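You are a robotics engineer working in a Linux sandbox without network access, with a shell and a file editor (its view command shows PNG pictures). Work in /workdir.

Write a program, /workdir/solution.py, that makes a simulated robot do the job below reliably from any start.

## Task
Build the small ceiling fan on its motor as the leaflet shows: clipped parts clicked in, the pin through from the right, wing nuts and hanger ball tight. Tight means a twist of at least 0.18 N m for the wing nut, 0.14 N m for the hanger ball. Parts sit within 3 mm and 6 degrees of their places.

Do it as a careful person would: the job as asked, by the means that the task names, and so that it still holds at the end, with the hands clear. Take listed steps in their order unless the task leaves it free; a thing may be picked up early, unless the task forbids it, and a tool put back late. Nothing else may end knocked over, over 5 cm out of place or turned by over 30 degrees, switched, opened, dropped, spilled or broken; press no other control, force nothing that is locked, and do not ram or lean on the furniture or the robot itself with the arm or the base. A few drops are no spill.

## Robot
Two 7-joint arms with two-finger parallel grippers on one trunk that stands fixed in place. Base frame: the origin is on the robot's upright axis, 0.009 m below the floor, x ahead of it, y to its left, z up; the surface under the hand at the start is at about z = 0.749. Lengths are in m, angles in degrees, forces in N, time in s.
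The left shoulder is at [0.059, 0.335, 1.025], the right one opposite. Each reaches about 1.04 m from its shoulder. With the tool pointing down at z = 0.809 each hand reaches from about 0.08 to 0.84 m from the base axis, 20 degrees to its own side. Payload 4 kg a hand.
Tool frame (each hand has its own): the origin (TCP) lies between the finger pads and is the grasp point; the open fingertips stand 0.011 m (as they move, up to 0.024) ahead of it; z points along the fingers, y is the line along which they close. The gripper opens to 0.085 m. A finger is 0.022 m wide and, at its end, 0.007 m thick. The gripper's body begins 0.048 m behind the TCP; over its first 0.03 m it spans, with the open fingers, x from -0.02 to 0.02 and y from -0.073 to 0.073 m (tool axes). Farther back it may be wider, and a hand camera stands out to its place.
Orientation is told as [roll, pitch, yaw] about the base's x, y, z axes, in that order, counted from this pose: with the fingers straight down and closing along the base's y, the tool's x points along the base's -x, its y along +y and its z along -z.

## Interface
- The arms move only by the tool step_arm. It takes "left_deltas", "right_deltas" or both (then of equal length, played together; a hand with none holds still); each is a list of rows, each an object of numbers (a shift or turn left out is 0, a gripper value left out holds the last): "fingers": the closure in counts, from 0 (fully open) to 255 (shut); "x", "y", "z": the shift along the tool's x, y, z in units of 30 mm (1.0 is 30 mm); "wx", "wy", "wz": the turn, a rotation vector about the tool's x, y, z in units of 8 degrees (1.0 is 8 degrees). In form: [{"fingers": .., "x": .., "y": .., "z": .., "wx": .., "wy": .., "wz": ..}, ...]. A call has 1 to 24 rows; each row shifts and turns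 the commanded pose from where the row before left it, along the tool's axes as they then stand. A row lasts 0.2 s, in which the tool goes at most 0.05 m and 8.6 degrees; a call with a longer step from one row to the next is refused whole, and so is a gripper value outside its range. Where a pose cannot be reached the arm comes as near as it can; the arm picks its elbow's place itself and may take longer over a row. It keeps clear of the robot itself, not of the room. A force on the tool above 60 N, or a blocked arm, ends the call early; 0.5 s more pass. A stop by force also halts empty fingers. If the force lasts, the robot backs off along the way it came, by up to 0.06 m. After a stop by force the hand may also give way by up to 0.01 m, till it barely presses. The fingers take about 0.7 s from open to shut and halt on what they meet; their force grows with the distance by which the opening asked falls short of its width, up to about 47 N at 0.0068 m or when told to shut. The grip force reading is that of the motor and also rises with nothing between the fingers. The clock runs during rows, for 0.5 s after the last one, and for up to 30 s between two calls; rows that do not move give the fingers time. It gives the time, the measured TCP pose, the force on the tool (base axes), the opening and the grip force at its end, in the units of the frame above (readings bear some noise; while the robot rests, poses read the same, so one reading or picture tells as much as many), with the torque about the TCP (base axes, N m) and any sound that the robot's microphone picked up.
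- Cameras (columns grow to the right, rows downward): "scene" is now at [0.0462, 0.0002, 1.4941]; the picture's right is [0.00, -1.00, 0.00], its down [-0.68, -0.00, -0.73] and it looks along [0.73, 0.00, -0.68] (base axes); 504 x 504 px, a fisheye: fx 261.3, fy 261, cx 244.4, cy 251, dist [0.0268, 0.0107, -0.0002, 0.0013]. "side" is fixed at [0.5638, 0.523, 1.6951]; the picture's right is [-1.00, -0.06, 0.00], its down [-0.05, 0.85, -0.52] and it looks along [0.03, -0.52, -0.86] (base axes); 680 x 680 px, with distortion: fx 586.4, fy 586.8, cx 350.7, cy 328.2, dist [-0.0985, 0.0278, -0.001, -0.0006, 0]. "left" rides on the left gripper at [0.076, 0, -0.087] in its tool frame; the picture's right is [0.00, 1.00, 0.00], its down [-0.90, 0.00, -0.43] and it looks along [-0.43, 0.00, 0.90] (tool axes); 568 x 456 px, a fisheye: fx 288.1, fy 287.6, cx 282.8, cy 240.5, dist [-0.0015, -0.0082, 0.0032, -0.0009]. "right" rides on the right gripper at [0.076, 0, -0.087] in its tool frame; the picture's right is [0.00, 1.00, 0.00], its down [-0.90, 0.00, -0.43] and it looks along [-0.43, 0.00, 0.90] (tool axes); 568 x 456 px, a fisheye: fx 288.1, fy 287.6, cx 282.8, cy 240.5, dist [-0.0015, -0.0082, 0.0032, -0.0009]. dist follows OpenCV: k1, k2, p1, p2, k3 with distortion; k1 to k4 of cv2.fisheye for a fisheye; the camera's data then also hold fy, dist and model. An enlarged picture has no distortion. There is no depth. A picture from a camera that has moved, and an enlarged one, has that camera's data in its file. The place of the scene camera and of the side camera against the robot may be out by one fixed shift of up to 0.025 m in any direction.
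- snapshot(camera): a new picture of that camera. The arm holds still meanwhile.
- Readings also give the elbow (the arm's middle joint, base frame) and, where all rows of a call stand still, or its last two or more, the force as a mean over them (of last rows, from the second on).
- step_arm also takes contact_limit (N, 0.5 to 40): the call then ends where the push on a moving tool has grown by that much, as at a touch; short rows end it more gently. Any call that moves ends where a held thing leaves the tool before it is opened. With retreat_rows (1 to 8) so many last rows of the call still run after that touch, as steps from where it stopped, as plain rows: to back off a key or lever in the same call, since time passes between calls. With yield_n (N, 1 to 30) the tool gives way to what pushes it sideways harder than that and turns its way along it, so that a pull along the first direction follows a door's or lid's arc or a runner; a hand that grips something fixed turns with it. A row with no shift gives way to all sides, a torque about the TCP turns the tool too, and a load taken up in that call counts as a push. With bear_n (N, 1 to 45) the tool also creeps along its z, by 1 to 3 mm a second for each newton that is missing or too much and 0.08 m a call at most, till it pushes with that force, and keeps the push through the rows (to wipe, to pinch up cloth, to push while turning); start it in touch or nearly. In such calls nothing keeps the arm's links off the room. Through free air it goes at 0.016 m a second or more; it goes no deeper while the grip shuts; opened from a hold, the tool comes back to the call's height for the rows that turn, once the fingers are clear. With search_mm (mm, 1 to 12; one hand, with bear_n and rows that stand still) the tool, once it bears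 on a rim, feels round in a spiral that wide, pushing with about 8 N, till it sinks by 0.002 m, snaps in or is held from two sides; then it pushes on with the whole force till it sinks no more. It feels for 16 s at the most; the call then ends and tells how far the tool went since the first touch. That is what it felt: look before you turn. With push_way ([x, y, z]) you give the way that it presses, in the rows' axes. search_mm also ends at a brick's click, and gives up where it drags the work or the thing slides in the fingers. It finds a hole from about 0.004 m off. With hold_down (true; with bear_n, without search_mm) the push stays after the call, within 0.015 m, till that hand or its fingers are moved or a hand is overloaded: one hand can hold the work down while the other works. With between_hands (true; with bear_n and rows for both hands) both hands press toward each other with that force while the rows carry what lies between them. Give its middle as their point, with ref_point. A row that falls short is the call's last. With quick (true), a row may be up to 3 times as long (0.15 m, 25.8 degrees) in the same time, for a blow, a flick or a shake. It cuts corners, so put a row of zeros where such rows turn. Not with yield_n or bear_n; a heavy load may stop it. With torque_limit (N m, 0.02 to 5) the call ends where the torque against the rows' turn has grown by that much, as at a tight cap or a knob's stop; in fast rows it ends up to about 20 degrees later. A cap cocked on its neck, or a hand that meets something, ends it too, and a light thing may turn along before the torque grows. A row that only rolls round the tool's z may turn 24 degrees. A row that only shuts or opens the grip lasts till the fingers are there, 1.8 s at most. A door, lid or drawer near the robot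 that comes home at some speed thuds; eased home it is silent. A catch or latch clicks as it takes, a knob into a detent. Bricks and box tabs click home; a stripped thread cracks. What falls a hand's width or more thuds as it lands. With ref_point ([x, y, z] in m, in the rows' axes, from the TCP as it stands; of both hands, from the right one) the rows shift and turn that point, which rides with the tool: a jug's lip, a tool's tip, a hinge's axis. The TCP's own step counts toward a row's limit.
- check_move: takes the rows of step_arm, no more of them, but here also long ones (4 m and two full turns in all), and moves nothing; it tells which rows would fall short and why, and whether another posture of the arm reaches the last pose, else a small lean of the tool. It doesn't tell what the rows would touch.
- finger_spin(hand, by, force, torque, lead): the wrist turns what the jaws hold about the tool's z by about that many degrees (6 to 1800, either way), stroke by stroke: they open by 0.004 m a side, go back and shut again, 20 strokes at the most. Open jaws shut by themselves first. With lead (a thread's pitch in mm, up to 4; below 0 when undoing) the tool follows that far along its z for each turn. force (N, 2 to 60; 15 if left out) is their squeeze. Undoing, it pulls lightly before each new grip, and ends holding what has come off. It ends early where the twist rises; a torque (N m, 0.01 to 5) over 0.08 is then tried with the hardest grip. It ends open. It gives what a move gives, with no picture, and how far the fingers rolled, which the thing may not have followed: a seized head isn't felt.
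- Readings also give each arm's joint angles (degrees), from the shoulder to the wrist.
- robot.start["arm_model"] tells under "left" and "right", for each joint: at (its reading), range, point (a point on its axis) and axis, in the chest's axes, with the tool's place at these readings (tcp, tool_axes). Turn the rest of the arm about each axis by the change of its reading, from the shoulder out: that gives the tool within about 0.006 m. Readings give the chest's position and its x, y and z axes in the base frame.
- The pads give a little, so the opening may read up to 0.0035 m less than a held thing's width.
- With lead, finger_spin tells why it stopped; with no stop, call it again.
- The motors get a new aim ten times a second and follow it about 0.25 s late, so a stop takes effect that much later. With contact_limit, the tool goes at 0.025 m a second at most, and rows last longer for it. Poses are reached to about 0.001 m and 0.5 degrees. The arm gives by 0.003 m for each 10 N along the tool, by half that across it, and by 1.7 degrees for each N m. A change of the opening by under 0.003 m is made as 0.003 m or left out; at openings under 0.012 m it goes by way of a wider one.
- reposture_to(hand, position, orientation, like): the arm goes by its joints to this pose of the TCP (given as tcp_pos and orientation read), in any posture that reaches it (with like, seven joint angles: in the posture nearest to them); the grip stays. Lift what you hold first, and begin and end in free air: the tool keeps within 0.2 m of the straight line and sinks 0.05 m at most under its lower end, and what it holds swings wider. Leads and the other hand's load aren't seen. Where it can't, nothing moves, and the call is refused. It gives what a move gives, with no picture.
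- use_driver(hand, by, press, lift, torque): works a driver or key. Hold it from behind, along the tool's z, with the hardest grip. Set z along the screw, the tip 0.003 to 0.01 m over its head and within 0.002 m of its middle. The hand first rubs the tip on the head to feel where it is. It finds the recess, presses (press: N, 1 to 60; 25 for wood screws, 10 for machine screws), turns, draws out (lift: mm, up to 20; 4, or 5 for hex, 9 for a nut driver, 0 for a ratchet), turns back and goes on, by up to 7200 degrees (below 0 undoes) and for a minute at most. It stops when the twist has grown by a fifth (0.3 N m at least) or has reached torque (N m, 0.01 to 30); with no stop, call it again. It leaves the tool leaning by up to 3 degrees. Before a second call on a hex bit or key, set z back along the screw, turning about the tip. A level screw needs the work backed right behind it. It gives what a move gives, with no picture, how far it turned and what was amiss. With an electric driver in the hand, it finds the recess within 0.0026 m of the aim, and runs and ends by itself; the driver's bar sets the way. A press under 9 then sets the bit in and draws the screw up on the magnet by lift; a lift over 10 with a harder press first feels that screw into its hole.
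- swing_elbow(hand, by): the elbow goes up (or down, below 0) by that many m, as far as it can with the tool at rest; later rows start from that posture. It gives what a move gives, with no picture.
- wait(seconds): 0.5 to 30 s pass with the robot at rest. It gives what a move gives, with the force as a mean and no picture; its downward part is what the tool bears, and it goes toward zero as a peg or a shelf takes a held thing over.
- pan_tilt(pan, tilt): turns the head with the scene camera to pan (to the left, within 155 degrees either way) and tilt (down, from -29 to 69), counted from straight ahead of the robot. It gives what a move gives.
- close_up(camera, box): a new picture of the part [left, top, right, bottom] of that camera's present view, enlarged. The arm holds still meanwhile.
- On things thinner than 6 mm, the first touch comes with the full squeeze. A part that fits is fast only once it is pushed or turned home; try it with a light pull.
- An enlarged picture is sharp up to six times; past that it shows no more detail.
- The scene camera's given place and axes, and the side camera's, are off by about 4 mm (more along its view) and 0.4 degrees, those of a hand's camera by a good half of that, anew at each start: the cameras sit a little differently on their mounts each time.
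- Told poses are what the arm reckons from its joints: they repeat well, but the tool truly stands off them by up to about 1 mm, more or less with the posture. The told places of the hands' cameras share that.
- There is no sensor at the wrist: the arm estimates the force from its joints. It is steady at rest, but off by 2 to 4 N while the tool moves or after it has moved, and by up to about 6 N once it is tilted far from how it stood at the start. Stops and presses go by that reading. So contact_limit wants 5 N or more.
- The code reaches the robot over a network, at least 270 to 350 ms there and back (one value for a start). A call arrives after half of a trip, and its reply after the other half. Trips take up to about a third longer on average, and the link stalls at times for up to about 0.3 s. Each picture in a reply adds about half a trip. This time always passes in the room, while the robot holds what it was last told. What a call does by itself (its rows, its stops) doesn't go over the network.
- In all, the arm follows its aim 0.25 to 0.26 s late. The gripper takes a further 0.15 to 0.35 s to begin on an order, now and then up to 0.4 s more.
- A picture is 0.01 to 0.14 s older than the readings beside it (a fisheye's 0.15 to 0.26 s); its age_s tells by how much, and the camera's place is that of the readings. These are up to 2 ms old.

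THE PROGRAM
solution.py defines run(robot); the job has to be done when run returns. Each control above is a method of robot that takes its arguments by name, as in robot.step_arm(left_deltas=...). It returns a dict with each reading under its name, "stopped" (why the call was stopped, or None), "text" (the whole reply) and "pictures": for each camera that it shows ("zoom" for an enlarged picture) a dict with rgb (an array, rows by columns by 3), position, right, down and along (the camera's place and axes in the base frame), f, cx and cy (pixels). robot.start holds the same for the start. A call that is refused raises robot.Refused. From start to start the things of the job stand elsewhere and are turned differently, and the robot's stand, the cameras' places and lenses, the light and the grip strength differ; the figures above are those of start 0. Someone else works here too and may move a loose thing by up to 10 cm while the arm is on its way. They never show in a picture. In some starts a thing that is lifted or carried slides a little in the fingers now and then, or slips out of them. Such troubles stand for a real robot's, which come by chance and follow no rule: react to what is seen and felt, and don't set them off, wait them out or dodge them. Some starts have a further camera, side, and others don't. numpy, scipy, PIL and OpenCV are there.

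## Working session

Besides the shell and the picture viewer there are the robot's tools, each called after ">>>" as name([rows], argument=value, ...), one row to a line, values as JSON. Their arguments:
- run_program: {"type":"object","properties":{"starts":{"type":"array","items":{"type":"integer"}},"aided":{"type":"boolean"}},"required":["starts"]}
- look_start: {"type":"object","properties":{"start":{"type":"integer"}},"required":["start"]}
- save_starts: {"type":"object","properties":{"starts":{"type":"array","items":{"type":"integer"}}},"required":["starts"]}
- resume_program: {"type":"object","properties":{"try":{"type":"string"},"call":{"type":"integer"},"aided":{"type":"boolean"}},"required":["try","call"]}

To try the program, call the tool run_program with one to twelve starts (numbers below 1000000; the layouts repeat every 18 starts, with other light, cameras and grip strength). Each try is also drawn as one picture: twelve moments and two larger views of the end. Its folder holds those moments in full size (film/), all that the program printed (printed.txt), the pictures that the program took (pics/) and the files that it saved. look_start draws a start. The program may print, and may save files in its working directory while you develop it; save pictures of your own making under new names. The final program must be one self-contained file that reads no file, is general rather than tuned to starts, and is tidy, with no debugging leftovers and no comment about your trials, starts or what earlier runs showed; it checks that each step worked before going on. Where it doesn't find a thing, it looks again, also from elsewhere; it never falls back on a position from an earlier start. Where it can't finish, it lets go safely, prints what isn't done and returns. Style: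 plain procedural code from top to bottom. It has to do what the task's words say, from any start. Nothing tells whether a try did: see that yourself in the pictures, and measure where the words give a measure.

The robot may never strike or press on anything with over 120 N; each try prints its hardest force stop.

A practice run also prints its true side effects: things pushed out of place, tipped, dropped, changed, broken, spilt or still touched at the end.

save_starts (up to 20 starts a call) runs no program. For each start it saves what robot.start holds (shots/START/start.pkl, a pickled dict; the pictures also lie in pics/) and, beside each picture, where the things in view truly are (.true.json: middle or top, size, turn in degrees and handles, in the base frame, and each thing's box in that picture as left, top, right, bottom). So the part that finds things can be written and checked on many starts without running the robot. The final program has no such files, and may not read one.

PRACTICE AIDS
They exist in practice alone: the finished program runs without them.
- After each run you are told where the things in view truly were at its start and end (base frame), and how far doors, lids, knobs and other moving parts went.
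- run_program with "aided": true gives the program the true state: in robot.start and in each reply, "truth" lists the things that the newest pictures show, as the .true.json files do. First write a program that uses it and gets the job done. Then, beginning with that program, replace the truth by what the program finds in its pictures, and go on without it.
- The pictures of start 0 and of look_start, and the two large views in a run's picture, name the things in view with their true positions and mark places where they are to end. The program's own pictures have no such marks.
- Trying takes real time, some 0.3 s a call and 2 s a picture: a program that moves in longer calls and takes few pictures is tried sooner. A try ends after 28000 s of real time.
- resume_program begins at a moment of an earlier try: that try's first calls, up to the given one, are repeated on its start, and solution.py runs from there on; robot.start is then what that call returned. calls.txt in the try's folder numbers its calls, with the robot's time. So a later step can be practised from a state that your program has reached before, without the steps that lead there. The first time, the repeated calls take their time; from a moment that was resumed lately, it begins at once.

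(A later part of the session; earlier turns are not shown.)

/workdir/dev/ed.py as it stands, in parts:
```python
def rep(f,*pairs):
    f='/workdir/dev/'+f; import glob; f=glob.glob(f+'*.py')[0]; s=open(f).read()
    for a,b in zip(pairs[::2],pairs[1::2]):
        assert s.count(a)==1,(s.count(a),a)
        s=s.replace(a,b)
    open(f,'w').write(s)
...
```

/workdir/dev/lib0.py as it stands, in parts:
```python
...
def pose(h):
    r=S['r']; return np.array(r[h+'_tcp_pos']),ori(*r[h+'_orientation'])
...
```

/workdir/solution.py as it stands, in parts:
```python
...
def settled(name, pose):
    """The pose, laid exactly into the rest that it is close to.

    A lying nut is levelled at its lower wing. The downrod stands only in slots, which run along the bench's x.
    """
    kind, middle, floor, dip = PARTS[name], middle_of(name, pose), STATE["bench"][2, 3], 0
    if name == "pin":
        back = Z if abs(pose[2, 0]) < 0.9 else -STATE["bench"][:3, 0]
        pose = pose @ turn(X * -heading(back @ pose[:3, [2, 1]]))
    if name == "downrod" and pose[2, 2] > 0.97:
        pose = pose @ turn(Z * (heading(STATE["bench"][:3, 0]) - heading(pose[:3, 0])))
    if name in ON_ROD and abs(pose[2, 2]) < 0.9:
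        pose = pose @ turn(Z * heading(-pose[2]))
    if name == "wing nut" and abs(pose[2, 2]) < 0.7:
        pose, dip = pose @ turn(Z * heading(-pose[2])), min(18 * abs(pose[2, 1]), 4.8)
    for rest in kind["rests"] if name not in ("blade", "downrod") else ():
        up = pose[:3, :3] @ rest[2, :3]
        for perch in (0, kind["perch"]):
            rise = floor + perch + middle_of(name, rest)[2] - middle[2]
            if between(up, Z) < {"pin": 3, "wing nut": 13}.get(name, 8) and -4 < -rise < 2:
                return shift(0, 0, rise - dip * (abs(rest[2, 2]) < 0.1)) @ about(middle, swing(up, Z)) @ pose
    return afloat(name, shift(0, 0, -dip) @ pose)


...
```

```bash
cd /workdir; cat dev/final.py; wc -l dev/p*.py; ls bak
```

```text
"""dev/p*.py -> solution.py without the development calls"""
import glob, re, ast
src = ''.join(open(f).read() for f in sorted(glob.glob('/workdir/dev/p[0-9]*.py')))
src = ''.join(l for l in src.splitlines(True) if not re.match(r'\s*(if found: )?(note|keep|checkpoint|show)\(', l))
for old, new in [
    ('    reply = follow(hand, line(tool(hand), goal, 10), contact_limit=limit)\n', '    follow(hand, line(tool(hand), goal, 10), contact_limit=limit)\n'),
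    ('    reply = follow(hand, path_through(hand, press', '    follow(hand, path_through(hand, press'),
    ('        reply = follow(hand, [shift(*nudge) @ tool(hand)])\n        if reply["stopped"]:', '        if follow(hand, [shift(*nudge) @ tool(hand)])["stopped"]:'),
    ('    reply = step(hand, [{"wz": 0.5}] * 18, torque_limit=TIGHT)\n    return resisted(reply)', '    return resisted(step(hand, [{"wz": 0.5}] * 18, torque_limit=TIGHT))'),
    ('    views = look_twice(rod)\n    support = refit(rod, views,', '    refit(rod, look_twice(rod),'),
]:
    assert src.count(old) == 1, old
    src = src.replace(old, new)
open('/workdir/solution.py', 'w').write(src)
tree = ast.parse(src)
import builtins
top = {n.name for n in tree.body if isinstance(n, (ast.FunctionDef, ast.ClassDef))} | {t.id for n in tree.body if isinstance(n, ast.Assign) for g in n.targets for t in ast.walk(g) if isinstance(t, ast.Name)}
loads = [n.id for n in ast.walk(tree) if isinstance(n, ast.Name) and isinstance(n.ctx, ast.Load)]
print('unused globals', sorted(top - set(loads) - {'run'}))
for f in tree.body:
    if isinstance(f, ast.FunctionDef):
        st = {n.id for n in ast.walk(f) if isinstance(n, ast.Name) and isinstance(n.ctx, ast.Store)} | {a.arg for a in ast.walk(f) if isinstance(a, ast.arg)} | {n.name for n in ast.walk(f) if isinstance(n, (ast.FunctionDef, ast.ExceptHandler)) and n is not f and n.name}
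        ld = {n.id for n in ast.walk(f) if isinstance(n, ast.Name) and isinstance(n.ctx, ast.Load)}
        if st - ld - {'_'}: print('unused', f.name, st - ld - {'_'})
        if (u := ld - st - top - set(dir(builtins)) - {'np', 'cv2', 'ndimage', 'KDTree', 'Rotation', 'warnings'}): print('UNDEFINED', f.name, u)
        if st & top: print('shadows', f.name, st & top)
print('long', [i + 1 for i, l in enumerate(src.splitlines()) if len(l) > 120], 'lines', src.count('\n'))
   251 dev/p1_core.py
    90 dev/p2_shapes.py
   180 dev/p3_models.py
   167 dev/p4_fit.py
   310 dev/p5_see.py
   343 dev/p6_move.py
   311 dev/p7_plan.py
   496 dev/p8_act.py
  2148 total
026
032
037
043
044
063
063src
p1_core.py
p2_shapes.py
p3_models.py
p4_fit.py
p5_see.py
p6_move.py
p7_plan.py
p8_act.py
solution_026.py
```

```bash
cd /workdir; grep -n "def ease_in" -A32 dev/p8_act.py; grep -n "PECKS" dev/p*.py; grep -n "SEATS = " -A12 dev/p*.py
```

```text
192:def ease_in(hand, goal, way):
193-    """Pushes on gently to the goal's depth, letting the part lead sideways, while that gains; gives what is left."""
194-    left, before = feel_toward(hand, goal, 6), np.inf
195-    while 1 < left < before - 0.4:
196-        left, before = feel_toward(hand, shift(*-way * left) @ tool(hand)), left
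197-    return left
198-
199-
200-def mount(move):
201-    """Puts the held part on its seat. Where it catches, it is tried a little to each side, then measured anew."""
202-    name, hand, STATE["heard"] = move["thing"]["name"], move["hand"], ""
203-    way, (lead, short) = way_out(name), SEATS[name][2:]
204-    for again in (False, True, True):
205-        if again:
206-            examine(move)
207-        seat, clear = line_up(move)
208-        if not clear and not again:
209-            continue
210-        goal, left = shift(*way * short) @ seat @ move["pose"], lead - short - 2
211-        across = unit(np.cross(goal[:3, 1], way))
212-        for peck in np.array(PECKS) @ [across, np.cross(way, across)]:
213-            reach(hand, shift(*way * (left + 4) + peck + move["sway"]) @ goal)
214-            left = ease_in(hand, shift(*peck) @ goal, way)
215-            if left < 3:
216-                return let_go(move, *move["put"])
217-            note("CAUGHT", name, peck, left)
218-            back_off(hand, way, 7)
219-        back_off(hand, way, lead - left + 6)
220-    raise Failed(f"the {name} does not go on")
221-
222-
223-def lean_on(hand, way, force, rest):
224-    """Builds up a push against the given direction, free of side load, till a snap or the force; then eases off."""
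dev/p8_act.py:175:PECKS = [(0, 0), (1.5, 0), (-1.5, 0), (0, 1.5), (0, -1.5), (3, 0), (-3, 0)]
dev/p8_act.py:212:        for peck in np.array(PECKS) @ [across, np.cross(way, across)]:
dev/p7_plan.py:9:SEATS = {
dev/p7_plan.py-10-    "terminal block": (shift(-26), ROUND[::12], 6, 2),
dev/p7_plan.py-11-    "capacitor": (shift(26), ROUND[::12], 6, 2),
dev/p7_plan.py-12-    "blade": (shift(), ROUND[:1], 21, 0),
dev/p7_plan.py-13-    "clamp": (shift(0, 0, 4.9), ROUND[::12], 16, 0),
dev/p7_plan.py-14-    "wing nut": (shift(0, 0, 10.9), ROUND, 10, 5.2),
dev/p7_plan.py-15-    "downrod": (shift(), ROUND[::12], 32, 0),
dev/p7_plan.py-16-    "pin": (shift(0, -8.55, 18.8) @ turn(Z * 90), [turn(X * angle) for angle in span(30)], 30, 7),
dev/p7_plan.py-17-    "yoke cover": (shift(), ROUND, 126, 0),
dev/p7_plan.py-18-    "canopy": (shift(0, 0, 55.5), ROUND, 71, 0),
dev/p7_plan.py-19-    "hanger ball": (shift(0, 0, 110.8), ROUND, 14.5, 5.5),
dev/p7_plan.py-20-}
dev/p7_plan.py-21-ON_ROD = ("yoke cover", "canopy", "hanger ball")
```

```bash
cd /workdir; ./P <<'E'
from ed import *
rep('p6','''if name == "wing nut" and abs(pose[2, 2]) < 0.7:''','''if name == "wing nut" and abs(pose[2, 2]) < 0.7 and abs(pose[2, 1]) < 0.5:''')
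rep('p8','''            if left < 3:
''','''            if left < (1.8 if name == "wing nut" and not again else 3):
''')
E
python3 dev/final.py; python3 -m pyflakes solution.py; mkdir -p bak/067 bak/067src; cp solution.py bak/067/; cp dev/p*.py bak/067src/; grep -nE "note\(|keep\(|checkpoint|show\(|open\(|truth|pickle" solution.py
```

```text
unused globals []
long [] lines 2106
python3.13: No module named pyflakes
```

```bash
cd /workdir; sed -n 1,520p solution.py
```

```text
"""Builds the small ceiling fan in the order of its leaflet.

The motor and the parts are found by fitting their shapes to pictures from the hands' cameras. Each part is carried
to its seat, by way of the open bench where it needs another grip, and is clicked, pushed or screwed home. It counts
as fitted once it is seen in its place; after a setback it is looked for and measured anew.

Lengths are in mm and angles in degrees. A pose is a 4 x 4 matrix in the base frame.
"""
import warnings

import cv2
import numpy as np
from scipy import ndimage
from scipy.spatial import KDTree
from scipy.spatial.transform import Rotation

X, Y, Z = np.eye(3)
HANDS = ("right", "left")
STATE = {}


class Failed(Exception):
    """A step did not work out; it may be tried again."""


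# ---------------------------------------------------------------- poses

def second(pair):
    return pair[1]


def unit(v):
    return v / np.maximum(np.linalg.norm(v, axis=-1, keepdims=True), 1e-12)


def wrap(angle):
    return (angle + 180.0) % 360.0 - 180.0


def heading(v):
    return np.degrees(np.arctan2(v[..., 1], v[..., 0]))


def between(a, b):
    return np.degrees(np.arccos(np.clip(np.sum(unit(a) * unit(b), -1), -1, 1)))


def between_about(a, b, axis):
    return np.degrees(np.arctan2(np.sum(np.cross(a, b) * axis, -1), np.sum(a * b, -1)))


def shift(x=0.0, y=0.0, z=0.0):
    pose = np.eye(4)
    pose[:3, 3] = x, y, z
    return pose


def turn(vector):
    pose = np.eye(4)
    pose[:3, :3] = cv2.Rodrigues(np.radians(np.asarray(vector, float)))[0]
    return pose


def about(point, rotation):
    return shift(*point) @ turn(rotation) @ shift(*-point)


def turn_of(pose):
    return Rotation.from_matrix(pose[:3, :3]).as_rotvec(degrees=True)


def inverse(pose):
    return np.linalg.inv(pose)


def moved(pose, points):
    return np.asarray(points, float) @ pose[:3, :3].T + pose[:3, 3]


def swing(a, b):
    """The shortest turn that takes direction a to direction b."""
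    axis = np.cross(a, b)
    return unit(axis if np.linalg.norm(axis) > 1e-9 else np.cross(a, [0.6, 0.64, 0.48])) * between(a, b)


def gap(a, b):
    return np.linalg.norm(a[:3, 3] - b[:3, 3]), np.linalg.norm(turn_of(inverse(a) @ b))


# ---------------------------------------------------------------- the arms

DOWN = np.diag([-1.0, 1.0, -1.0, 1.0])
UPPER_ARM, FOREARM, HAND = 421.0, 314.3, 309.5


def call(name, **arguments):
    reply = getattr(STATE["robot"], name)(**arguments)
    if "left_tcp_pos" in reply:
        STATE["reading"] = reply
    STATE["heard"] += reply.get("heard", "")
    return reply


def read(hand, name):
    return np.array(STATE["reading"][f"{hand}_{name}"], float)


def other(hand):
    return "left" if hand == "right" else "right"


def tool(hand):
    pose = shift(*1000 * read(hand, "tcp_pos"))
    pose[:3, :3] = Rotation.from_euler("xyz", read(hand, "orientation"), degrees=True).as_matrix()
    return pose @ DOWN


def opening(hand):
    return 1000 * float(read(hand, "grip_width"))


def fingertip(width):
    """How far the fingertips stand ahead of the TCP at this opening."""
    return np.sqrt(57.15 ** 2 - (width / 2 - 5.5) ** 2) - 32.9


def shoulder(hand):
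    start = STATE["start"]
    point = np.array(start["arm_model"][hand]["point"][1]) @ np.array(start["chest axes"])
    return 1000 * (point + start["chest position"])


def posture(hand, poses):
    """With the elbow up: the arm's stretch, the wrist's three angles and the elbow's place."""
    along, across = poses[..., :3, 2], poses[..., :3, 1]
    wrist = poses[..., :3, 3] - HAND * along - shoulder(hand)
    stretch = np.linalg.norm(wrist, axis=-1)
    hinge = unit(np.cross(Z, wrist))
    cosine = np.clip((UPPER_ARM ** 2 + stretch ** 2 - FOREARM ** 2) / (2 * UPPER_ARM * stretch), -1, 1)[..., None]
    elbow = UPPER_ARM * (cosine * unit(wrist) + np.sqrt(1 - cosine ** 2) * np.cross(unit(wrist), hinge))
    forearm = unit(wrist - elbow)
    bend_axis = unit(np.cross(forearm, along))
    return (stretch, between_about(hinge, bend_axis, forearm), between(forearm, along),
            between_about(bend_axis, -across, -along), elbow + shoulder(hand))


def strain(hand, poses):
    """0 for an easy pose, more near the joints' ends or across the trunk, infinite out of reach."""
    stretch, roll, bend, twist, elbow = posture(hand, poses)
    inward = heading(elbow - shoulder(hand)) * (1 if hand == "right" else -1)
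    shares = np.array([(stretch - 690) / 40, (340 - stretch) / 60, (bend - 98) / 15, (45 - bend) / 27,
                       (abs(roll) - 85) / 70, (abs(twist) - 135) / 33, (inward - 38) / 16])
    return np.where(shares.max(0) > 1, np.inf, np.tensordot([3, 3, 3, 3, 25, 3, 3], np.maximum(shares, 0) ** 2, 1))


def line(start, goal, pace=45.0):
    """Poses on the straight way to the goal, no more than one row apart."""
    distance, angle = gap(start, goal)
    count = int(max(distance / pace, angle / 8.3)) + 1
    return [shift(*(goal - start)[:3, 3] * t) @ start @ turn(turn_of(inverse(start) @ goal) * t)
            for t in np.arange(1, count + 1) / count]


def to_polar(hand, pose, twist):
    """A pose as the wrist's bearing and range from the shoulder, the height, two leans and the roll."""
    wrist = moved(pose, -HAND * Z) - shoulder(hand)
    local = turn(-Z * heading(wrist)) @ pose
    lean = swing(-Z, local[:3, 2])
    roll = heading((turn(-lean) @ local)[:3, 0])
    return np.array([heading(wrist), np.hypot(*wrist[:2]), pose[2, 3], *lean[:2], twist + wrap(roll - twist)])


def from_polar(hand, values):
    """The reverse, drawn in toward the shoulder where the arm would be too short."""
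    bearing, extent, height, lean_x, lean_y, roll = values
    pose = turn([lean_x, lean_y, 0]) @ turn(Z * (roll + 180)) @ DOWN
    rise = height - HAND * pose[2, 2] - shoulder(hand)[2]
    wrist = shift(min(extent, np.sqrt(732 ** 2 - rise ** 2)), 0, rise)
    return shift(*shoulder(hand)) @ turn(Z * bearing) @ wrist @ pose @ shift(0, 0, HAND)


def within_reach(hand, pose):
    return from_polar(hand, to_polar(hand, pose, 0))


def rows_along(start, path):
    rows = []
    for before, after in zip([start] + path[:-1], path):
        change = inverse(before) @ after
        values = [*change[:3, 3] / 30, *turn_of(change) / 8]
        rows.append(dict(zip(("x", "y", "z", "wx", "wy", "wz"), map(float, values))))
    return rows


def step(hand, rows, **options):
    reply = call("step_arm", **{f"{hand}_deltas": rows}, **options)
    if STATE["load"] and "left the tool" in (reply["stopped"] or ""):
        raise Failed(f"the {STATE['load']['thing']['name']} has slipped out")
    return reply


def follow(hand, path, **options):
    rows = rows_along(tool(hand), path)
    for first in range(0, len(rows), 24):
        reply = step(hand, rows[first:first + 24], **options)
        if reply["stopped"]:
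            break
    return reply


def path_through(hand, waypoints, pace):
    return [pose for start, end in zip([tool(hand), *waypoints], waypoints) for pose in line(start, end, pace)]


def sweep(hand, waypoints, pace=45.0):
    """Goes through free air by way of these poses."""
    if stopped := follow(hand, path_through(hand, waypoints, pace))["stopped"]:
        raise Failed(stopped)


def reach(hand, goal, tolerance=0.35):
    """Goes straight to a pose nearby and makes up for what the arm falls short."""
    for _ in range(3):
        distance, angle = gap(tool(hand), goal)
        if distance > tolerance or angle > 2 * tolerance:
            sweep(hand, [goal], 15)
    if max(gap(tool(hand), goal)) > 2.5:
        raise Failed("the arm fell short")


def jaws(width):
    return {"fingers": float(np.interp(width, [0, 24.8, 52.1, 85.3], [255, 180, 100, 0]))}


def fingers(hand, width):
    return step(hand, [jaws(width)])


def reposture(hand, goal):
    """Goes to the pose by the joints, to end with the elbow up."""
    _, roll, bend, twist, elbow = posture(hand, goal)
    side = 1 if hand == "right" else -1
    upper = elbow - shoulder(hand)
    fold = between(upper, goal[:3, 3] - HAND * goal[:3, 2] - elbow)
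    like = [side * heading(upper), between(Z, upper), 0, fold, -side * roll, bend, side * twist]
    with warnings.catch_warnings():
        warnings.simplefilter("ignore")
        angles = Rotation.from_matrix((goal @ DOWN)[:3, :3]).as_euler("xyz", degrees=True)
    return call("reposture_to", hand=hand, position=(goal[:3, 3] / 1000).tolist(),
                orientation=angles.tolist(), like=[float(v) for v in like])


# ---------------------------------------------------------------- shapes

def loft(rings, caps=True):
    """The triangles, facing outward, of the solid through these rings of points."""
    rings = np.array(rings, float)
    if caps:
        rings = np.concatenate([rings[:1] * 0 + rings[0].mean(0), rings, rings[:1] * 0 + rings[-1].mean(0)])
    a, d = rings[:-1], rings[1:]
    b, c = np.roll(a, -1, 1), np.roll(d, -1, 1)
    faces = np.concatenate([np.stack([a, b, c], 2), np.stack([a, c, d], 2)]).reshape(-1, 3, 3)
    faces = faces[np.linalg.norm(np.cross(faces[:, 1] - faces[:, 0], faces[:, 2] - faces[:, 0]), axis=1) > 1e-6]
    return faces if np.linalg.det(faces).sum() > 0 else faces[:, ::-1]


def circle(radius, count=24):
    angles = np.arange(count) * 2 * np.pi / count
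    return radius * np.c_[np.cos(angles), np.sin(angles)]


def oblong(length, width, radius=0.0, steps=3):
    angles = np.radians([90 * quarter + a for quarter in range(4)
                         for a in (np.linspace(0.01, 89.99, steps) if radius else [45])])
    ways = np.c_[np.cos(angles), np.sin(angles)]
    return np.sign(ways) * [length / 2 - radius, width / 2 - radius] + radius * ways


def level(outline, z):
    return np.c_[outline, np.full(len(outline), z)]


def prism(outline, low, high):
    return loft([level(outline, low), level(outline, high)])


def box(x0, x1, y0, y1, z0, z1):
    return prism([(x0, y0), (x1, y0), (x1, y1), (x0, y1)], z0, z1)


def rounded_box(length, width, height, radius):
    return loft([level(oblong(length - 2 * inset, width - 2 * inset, radius - 0.9 * inset), z)
                 for inset, z in [(radius, -height / 2), (0.3 * radius, 0.3 * radius - height / 2),
                                  (0, radius - height / 2), (0, height / 2 - radius),
                                  (0.3 * radius, height / 2 - 0.3 * radius), (radius, height / 2)]])


def lathe(profile, count=24):
    """A solid of revolution from (radius, z) pairs; a profile that ends where it began leaves a hole."""
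    return loft([level(circle(r, count), z) for r, z in profile], caps=profile[0] != profile[-1])


def cloud_on(faces, spacing):
    """Points all over the triangles, about this far apart."""
    points = []
    for face in faces:
        count = int(1.5 * np.linalg.norm(face - np.roll(face, 1, 0), axis=1).max() / spacing) + 1
        i, j = np.triu_indices(count + 1)
        points.append(np.c_[i, j - i, count - j] @ face / count)
    points = np.concatenate([faces.reshape(-1, 3), *points])
    return points[np.unique(np.round(points / spacing) @ [1, 2e3, 4e6], return_index=True)[1]]


def shape(sharp=(), smooth=(), holes=(), spacing=1.0):
    """A model for fitting: its triangles, and points on its edges with the normals on either side.

    Smooth solids show only their outline. Holes are (x, z, radius, facing) circles on flat faces.
    """
    edges = []
    for number, faces in enumerate([*sharp, *smooth]):
        normals = unit(np.cross(faces[:, 1] - faces[:, 0], faces[:, 2] - faces[:, 0]))
        open_edges = {}
        for face, keys, normal in zip(faces, np.round(faces, 5).tolist(), normals):
            for i in range(3):
                twin = open_edges.pop((*keys[i - 1], *keys[i]), None)
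                if twin is None:
                    open_edges[(*keys[i], *keys[i - 1])] = normal
                elif twin @ normal < 0.9999:
                    edges.append((face[i], face[i - 1], normal, twin, number < len(sharp) and twin @ normal < 0.85))
    for x, z, radius, facing in holes:
        rim = level(circle(radius, 20) + [x, 0], z)
        edges += [(a, b, facing * Z, facing * Z, True) for a, b in zip(rim, np.roll(rim, 1, 0))]
    starts, ends, left, right, crease = map(np.array, zip(*edges))
    counts = np.maximum(np.round(np.linalg.norm(ends - starts, axis=1) / spacing), 1).astype(int)
    edge = np.repeat(np.arange(len(counts)), counts)
    share = np.concatenate([(np.arange(n) + 0.5) / n for n in counts])[:, None]
    faces = np.concatenate([*sharp, *smooth])
    return {"faces": faces, "cloud": cloud_on(faces, 1.6 * spacing), "ways": unit(ends - starts)[edge],
            "points": starts[edge] + share * (ends - starts)[edge],
            "left": left[edge], "right": right[edge], "crease": crease[edge]}


# ---------------------------------------------------------------- the motor, its jig and the parts

MOTOR_HEIGHT, STUD_HEIGHT, DOWEL_PITCH = 53.0, 20.8, 17.5
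ARMS = [turn(Z * angle) @ shift(86) for angle in (45, -45, 135, -135)]
ROD_STAND = shift(-35, -245, 6)


def socket(x, length, width, height, wall):
    steps = [(0, 0), (0, height), (wall, height), (2 * wall, height - 0.7 * wall), (2 * wall, 0), (0, 0)]
    return loft([level(oblong(length - inset, width - inset) + [x, 0], z) for inset, z in steps], caps=False)


def motor_shape():
    """The origin is the middle of the motor's top, with the black clip toward +x."""
    pegs = [moved(arm @ shift(x), lathe([(2.5, 0.1), (2.5, height - 1.5), (1.5, height)], 12))
            for arm in ARMS for x, height in ((-DOWEL_PITCH, 10.4), (0, STUD_HEIGHT), (DOWEL_PITCH, 10.4))]
    sockets = [socket(0, 27.2, 17.1, 32, 3.4), socket(-26, 16.8, 30.8, 6, 2), socket(26, 16.8, 30.8, 6, 2)]
    irons = [moved(arm @ shift(-10.2, 0, -3), rounded_box(74, 29.8, 6, 0.8)) for arm in ARMS]
    housing = lathe([(54.6, -18), (54.6, -2.2), (53.9, -0.7), (52.4, 0.05)], 48)
    return shape(sockets + pegs, irons + [housing], spacing=1.5)


def jig_shape():
    """The cradle and the racks that are bolted down round it; the origin is on the bench under the motor."""
    def post(x, y, radius, height):
        return prism(circle(radius, 8) + [x, y], 0, height)

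    spoke = [box(-30, 114, -10, 10, 0, 4), post(57, 0, 4, 8), post(102, 0, 4.5, 52),
             post(-27, 19.4, 4, 50), post(-27, -19.4, 4, 50)]
    cradle = [moved(arm, solid) for arm in ARMS for solid in spoke] + [lathe([(66, 0), (66, 5), (56, 5), (56, 36)])]
    blade_rack = [box(-182, 142, 252, 277, 0, 4), box(-182, 142, 376, 397, 0, 4)]
    for x in (-155, -65, 25, 115):
        blade_rack += [box(x - 12, x + 12, 245, 285, 0, 16), post(x, 387, 5, 15)]
    blade_rack += [post(x, y, 4, 8) for x in (-110, 70) for y in (265, 387)]
    clamp_rack = [box(103, 137, -430, -218, 0, 4), box(108, 114, -430, -218, 0, 14), box(126, 132, -430, -218, 0, 14)]
    rod_stand = [box(-60, -10, -361, -225, 0, 4), box(-49, -21, -254, -236, 0, 30), post(-35, -286, 4, 8),
                 box(-43, -27, -324, -306, 0, 22), box(-38, -32, -341, -335, 0, 12)]
    return shape(cradle + blade_rack + clamp_rack + rod_stand, spacing=2)


def three_holes(thickness):
    return [(x, z, 2.95 if x else 3.35, facing) for x in (-DOWEL_PITCH, 0, DOWEL_PITCH)
            for z, facing in ((0, -1), (thickness, 1))]


def blade_shape():
    stations = [(-26, 22, 0), (31.6, 22, 0), (53, 27.7, 4.5), (74, 31.8, 9), (105, 35.6, 9), (130, 36.9, 9),
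                (143, 36.55, 9), (154, 32.3, 9), (161.6, 23.1, 9), (164.1, 11.3, 9)]
    rings = [moved(shift(x, 0, 2.45) @ turn(X * twist) @ turn(Y * 90), level(oblong(4.9, 2 * half), 0))
             for x, half, twist in stations]
    return shape([loft(rings)], holes=three_holes(4.9), spacing=1.5)


def nut_shape():
    wing = [(6.6, 3.4), (14.8, 6.7), (15.6, 15.2), (13.9, 17.3), (9.3, 17.3), (5.1, 8.6)]
    return shape([lathe([(2.85, 0), (6.7, 0), (6.4, 8.05), (2.85, 8.05), (2.85, 0)]),
                  *(loft([[(x, side * y, z) for y, z in wing] for x in (-1.8, 1.8)]) for side in (1, -1))])


def block_shape(height, radius):
    return shape([moved(shift(0, 0, height / 2), rounded_box(12.2, 26, height, radius))])


def turned_shape(*profile):
    return shape([lathe([*profile, profile[0]], 36)], spacing=2)


def rod_shape():
    tube = [(10.3, 33.4), (10.3, 111.2), (5.7, 111.2), (5.7, 123.7), (4.7, 124.7)]
    bore = moved(shift(0, 0, 18.8) @ turn(X * 90), lathe([(3.3, -4.15), (3.3, 4.15)], 16))
    return shape([lathe(tube), box(-9.9, 9.9, -4.1, 4.1, 0, 33.4), bore], spacing=1.5)


def pin_shape():
    profile = [(5.5, -14), (6.3, -13.2), (6.3, -0.6), (5.7, 0), (2.6, 0), (2.6, 29), (1.8, 30)]
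    return shape([moved(turn(Y * 90), lathe(profile))])


def grips(anchor, width, leans, depths, spins=(0,), cost=0.0, seats=True, corners=True):
    """Grips that close along the anchor's y, leaning about it, with the fingertips so deep past it.

    With corners, the anchor may also lie near a corner of the pads. Only grips that seat may fit the part.
    """
    return [{"pose": turn(Z * spin) @ anchor @ turn(Y * lean) @ turn(Z * flip) @ DOWN
             @ shift(side * (11 - depth), 0, depth - fingertip(width)),
             "width": width, "seats": seats, "cost": cost + 7 / depth + 0.3 * abs(side)}
            for spin in spins for lean in leans for flip in (0, 180) for depth in depths
            for side in ((0, -1, 1) if corners else (0,))]


def part(model, colour, count, rests, holds, perch=0.0, layings=None):
    """Rests are the turns in which the part can lie, layings those in which it may be put down.

    Perch is how high above the bench it mostly lies.
    """
    corners = model["faces"].reshape(-1, 3)
    middle = (corners.min(0) + corners.max(0)) / 2

    def on_floor(turns):
        return [shift(0, 0, -moved(pose, corners - middle)[:, 2].min()) @ pose @ shift(*-middle) for pose in turns]

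    return {"model": model, "colour": colour, "count": count, "perch": perch, "middle": middle,
            "radius": np.linalg.norm(corners - middle, axis=1).max(), "grips": holds,
            "rests": on_floor(rests), "layings": on_floor(layings or rests[:2])}


def span(limit, pitch=10):
    return range(-limit, limit + 1, pitch)


MOTOR, JIG = motor_shape(), jig_shape()
LEAFLET = shape([loft([[(0, y, 0), (220, y, 0), (150, y, 260)] for y in (-210, 210)])], spacing=6)
UPRIGHT, LYING, INVERTED, ON_END = turn(Y * 0), turn(Y * 90), turn(Y * 180), turn(X * 90)
BALL_GRIPS = grips(shift(0, 0, 18), 40, span(30), (8,), range(0, 180, 15), corners=False)
PARTS = {
    "blade": part(
        blade_shape(), "wood", 4, [turn(X * -6)], perch=8,
        holds=[hold for x in (17, 0, -14)
               for hold in grips(shift(x, 0, 4.5), 44, span(50), (3, 4, 8), cost=(17 - x) / 40)]
        + grips(shift(128, 0, 4.5) @ turn(X * 9), 74, span(50), (3,), cost=4, seats=False)),
    "yoke cover": part(
        turned_shape((44.55, 0), (44.55, 30), (17.05, 44.2), (17.05, 55.3), (11.25, 55.3), (11.25, 42), (41.5, 28),
                     (41.5, 0)), "blue", 1, [UPRIGHT],
        grips(shift(0, 0, 52), 34, span(40), (5,), range(0, 180, 15), corners=False)
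        + grips(shift(0, 0, 54.5), 34, range(-95, -54, 5), (6,), cost=2, seats=False, corners=False)
        + grips(shift(0, 43, 4), 4, range(120, 241, 20), (7,), range(0, 360, 45), cost=2, seats=False),
        layings=[turn(Y * tilt) for tilt in (0, 0, 24, 138)]),
    "canopy": part(
        turned_shape((11.6, 0), (22, 0), (43.9, 13.55), (48.05, 33.75), (45, 33.75), (41.6, 15.8), (21.7, 3),
                     (11.6, 3)), "blue", 1, [UPRIGHT],
        grips(shift(0, 45.8, 30) @ turn(X * -11), 4, span(20), (10,), range(0, 360, 15), corners=False)),
    "downrod": part(
        rod_shape(), "blue", 1, [LYING @ turn(Z * roll) for roll in (0, 90, 45, 135)],
        grips(shift(0, 0, 98), 21, span(30), (14,), range(0, 180, 30), corners=False)
        + grips(shift(0, 0, 90), 21, (-55, -40, 40, 55), (6,), range(0, 180, 10), cost=1)
        + grips(shift(0, 0, 65), 21, range(60, 121, 15), (6,), range(0, 360, 10), seats=False, corners=False),
        layings=[LYING @ turn(Z * roll) for roll in range(0, 180, 10)]),
    "clamp": part(
        shape([prism(oblong(49.8, 22, 8, 5), 0, 6)], holes=three_holes(6)), "blue", 4, [UPRIGHT], perch=14,
        holds=[hold for spin, width in ((0, 22), (90, 50)) for depth, cost in ((4.5, 0), (3, 3))
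               for hold in grips(shift(0, 0, 5.5), width, span(40, 5), (depth,), (spin,), cost + spin / 90)]),
    "hanger ball": part(
        turned_shape((6.35, 0), (11.9, 0), (17.4, 5), (20, 12.2), (20, 24), (6.35, 24)), "black", 1,
        [UPRIGHT, INVERTED, LYING], BALL_GRIPS
        + grips(shift(0, 0, 17), 40, range(45, 316, 15), (7,), range(0, 180, 15), cost=2, seats=False, corners=False),
        layings=[tilt @ turn(Z * spin) for tilt in (UPRIGHT, turn(Y * 85)) for spin in (0, 45, 90, 135)]),
    "capacitor": part(
        block_shape(21.9, 0.9), "black", 1, [LYING, UPRIGHT, ON_END],
        grips(shift(0, 0, 17), 26, span(130), (3, 8))),
    "terminal block": part(
        block_shape(19.05, 1.2), "orange", 1, [LYING, UPRIGHT, ON_END],
        grips(shift(0, 0, 16), 26, span(130), (3, 8))),
    "pin": part(
        pin_shape(), "brass", 1, [UPRIGHT, turn(Y * -90)], grips(shift(-7), 12.6, span(60), (3.5, 5))
        + grips(shift(14), 5.2, span(40), (3.5,), cost=2, seats=False), layings=[UPRIGHT]),
    "wing nut": part(
        nut_shape(), "steel", 4, [UPRIGHT, turn(Y * 117), *(LYING @ turn(Z * roll) for roll in (0, -18, 18))],
        grips(shift(0, 0, 14), 31, span(170), (2, 3.5, 5.5, 9)), layings=[turn(Y * tilt) for tilt in (0, 0, 20, 117)]),
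}


def gripper_boxes(width):
    """One half (y > 0) of the gripper in the tool frame, as rows of x0, x1, y0, y1, z0, z1."""
    pad, tip = width / 2, fingertip(width)
    return np.array([(-11, 11, pad, pad + 7.3, tip - 38, tip), (-9, 9, pad, pad + 12.5, tip - 38, tip - 6.5),
                     (-14, 14, pad, pad + 20, tip - 45, tip - 28), (-19.5, 19.5, pad, pad + 30, -50, tip - 38),
                     (-20, 20, 0, 64 + pad / 4.5, -80, -48), (-55, 20, 0, 19, -118, -80),
                     (-38, 38, 0, 64, -100, -78), (-40, 100, 0, 24, -118, -78), (-46, 82, 0, 46, -340, -100)])


def gripper_solid(width):
    return np.concatenate([box(x0, x1, side * y0, side * y1, z0, z1)
                           for x0, x1, y0, y1, z0, z1 in gripper_boxes(width)[:5] for side in (1, -1)])


def gripper_points(width, count=2):
    return np.array([(x, side * y, z) for x0, x1, y0, y1, z0, z1 in gripper_boxes(width) for side in (1, -1)
                     for x in np.linspace(x0, x1, count) for y in (y0, y1) for z in np.linspace(z0, z1, count)])
```

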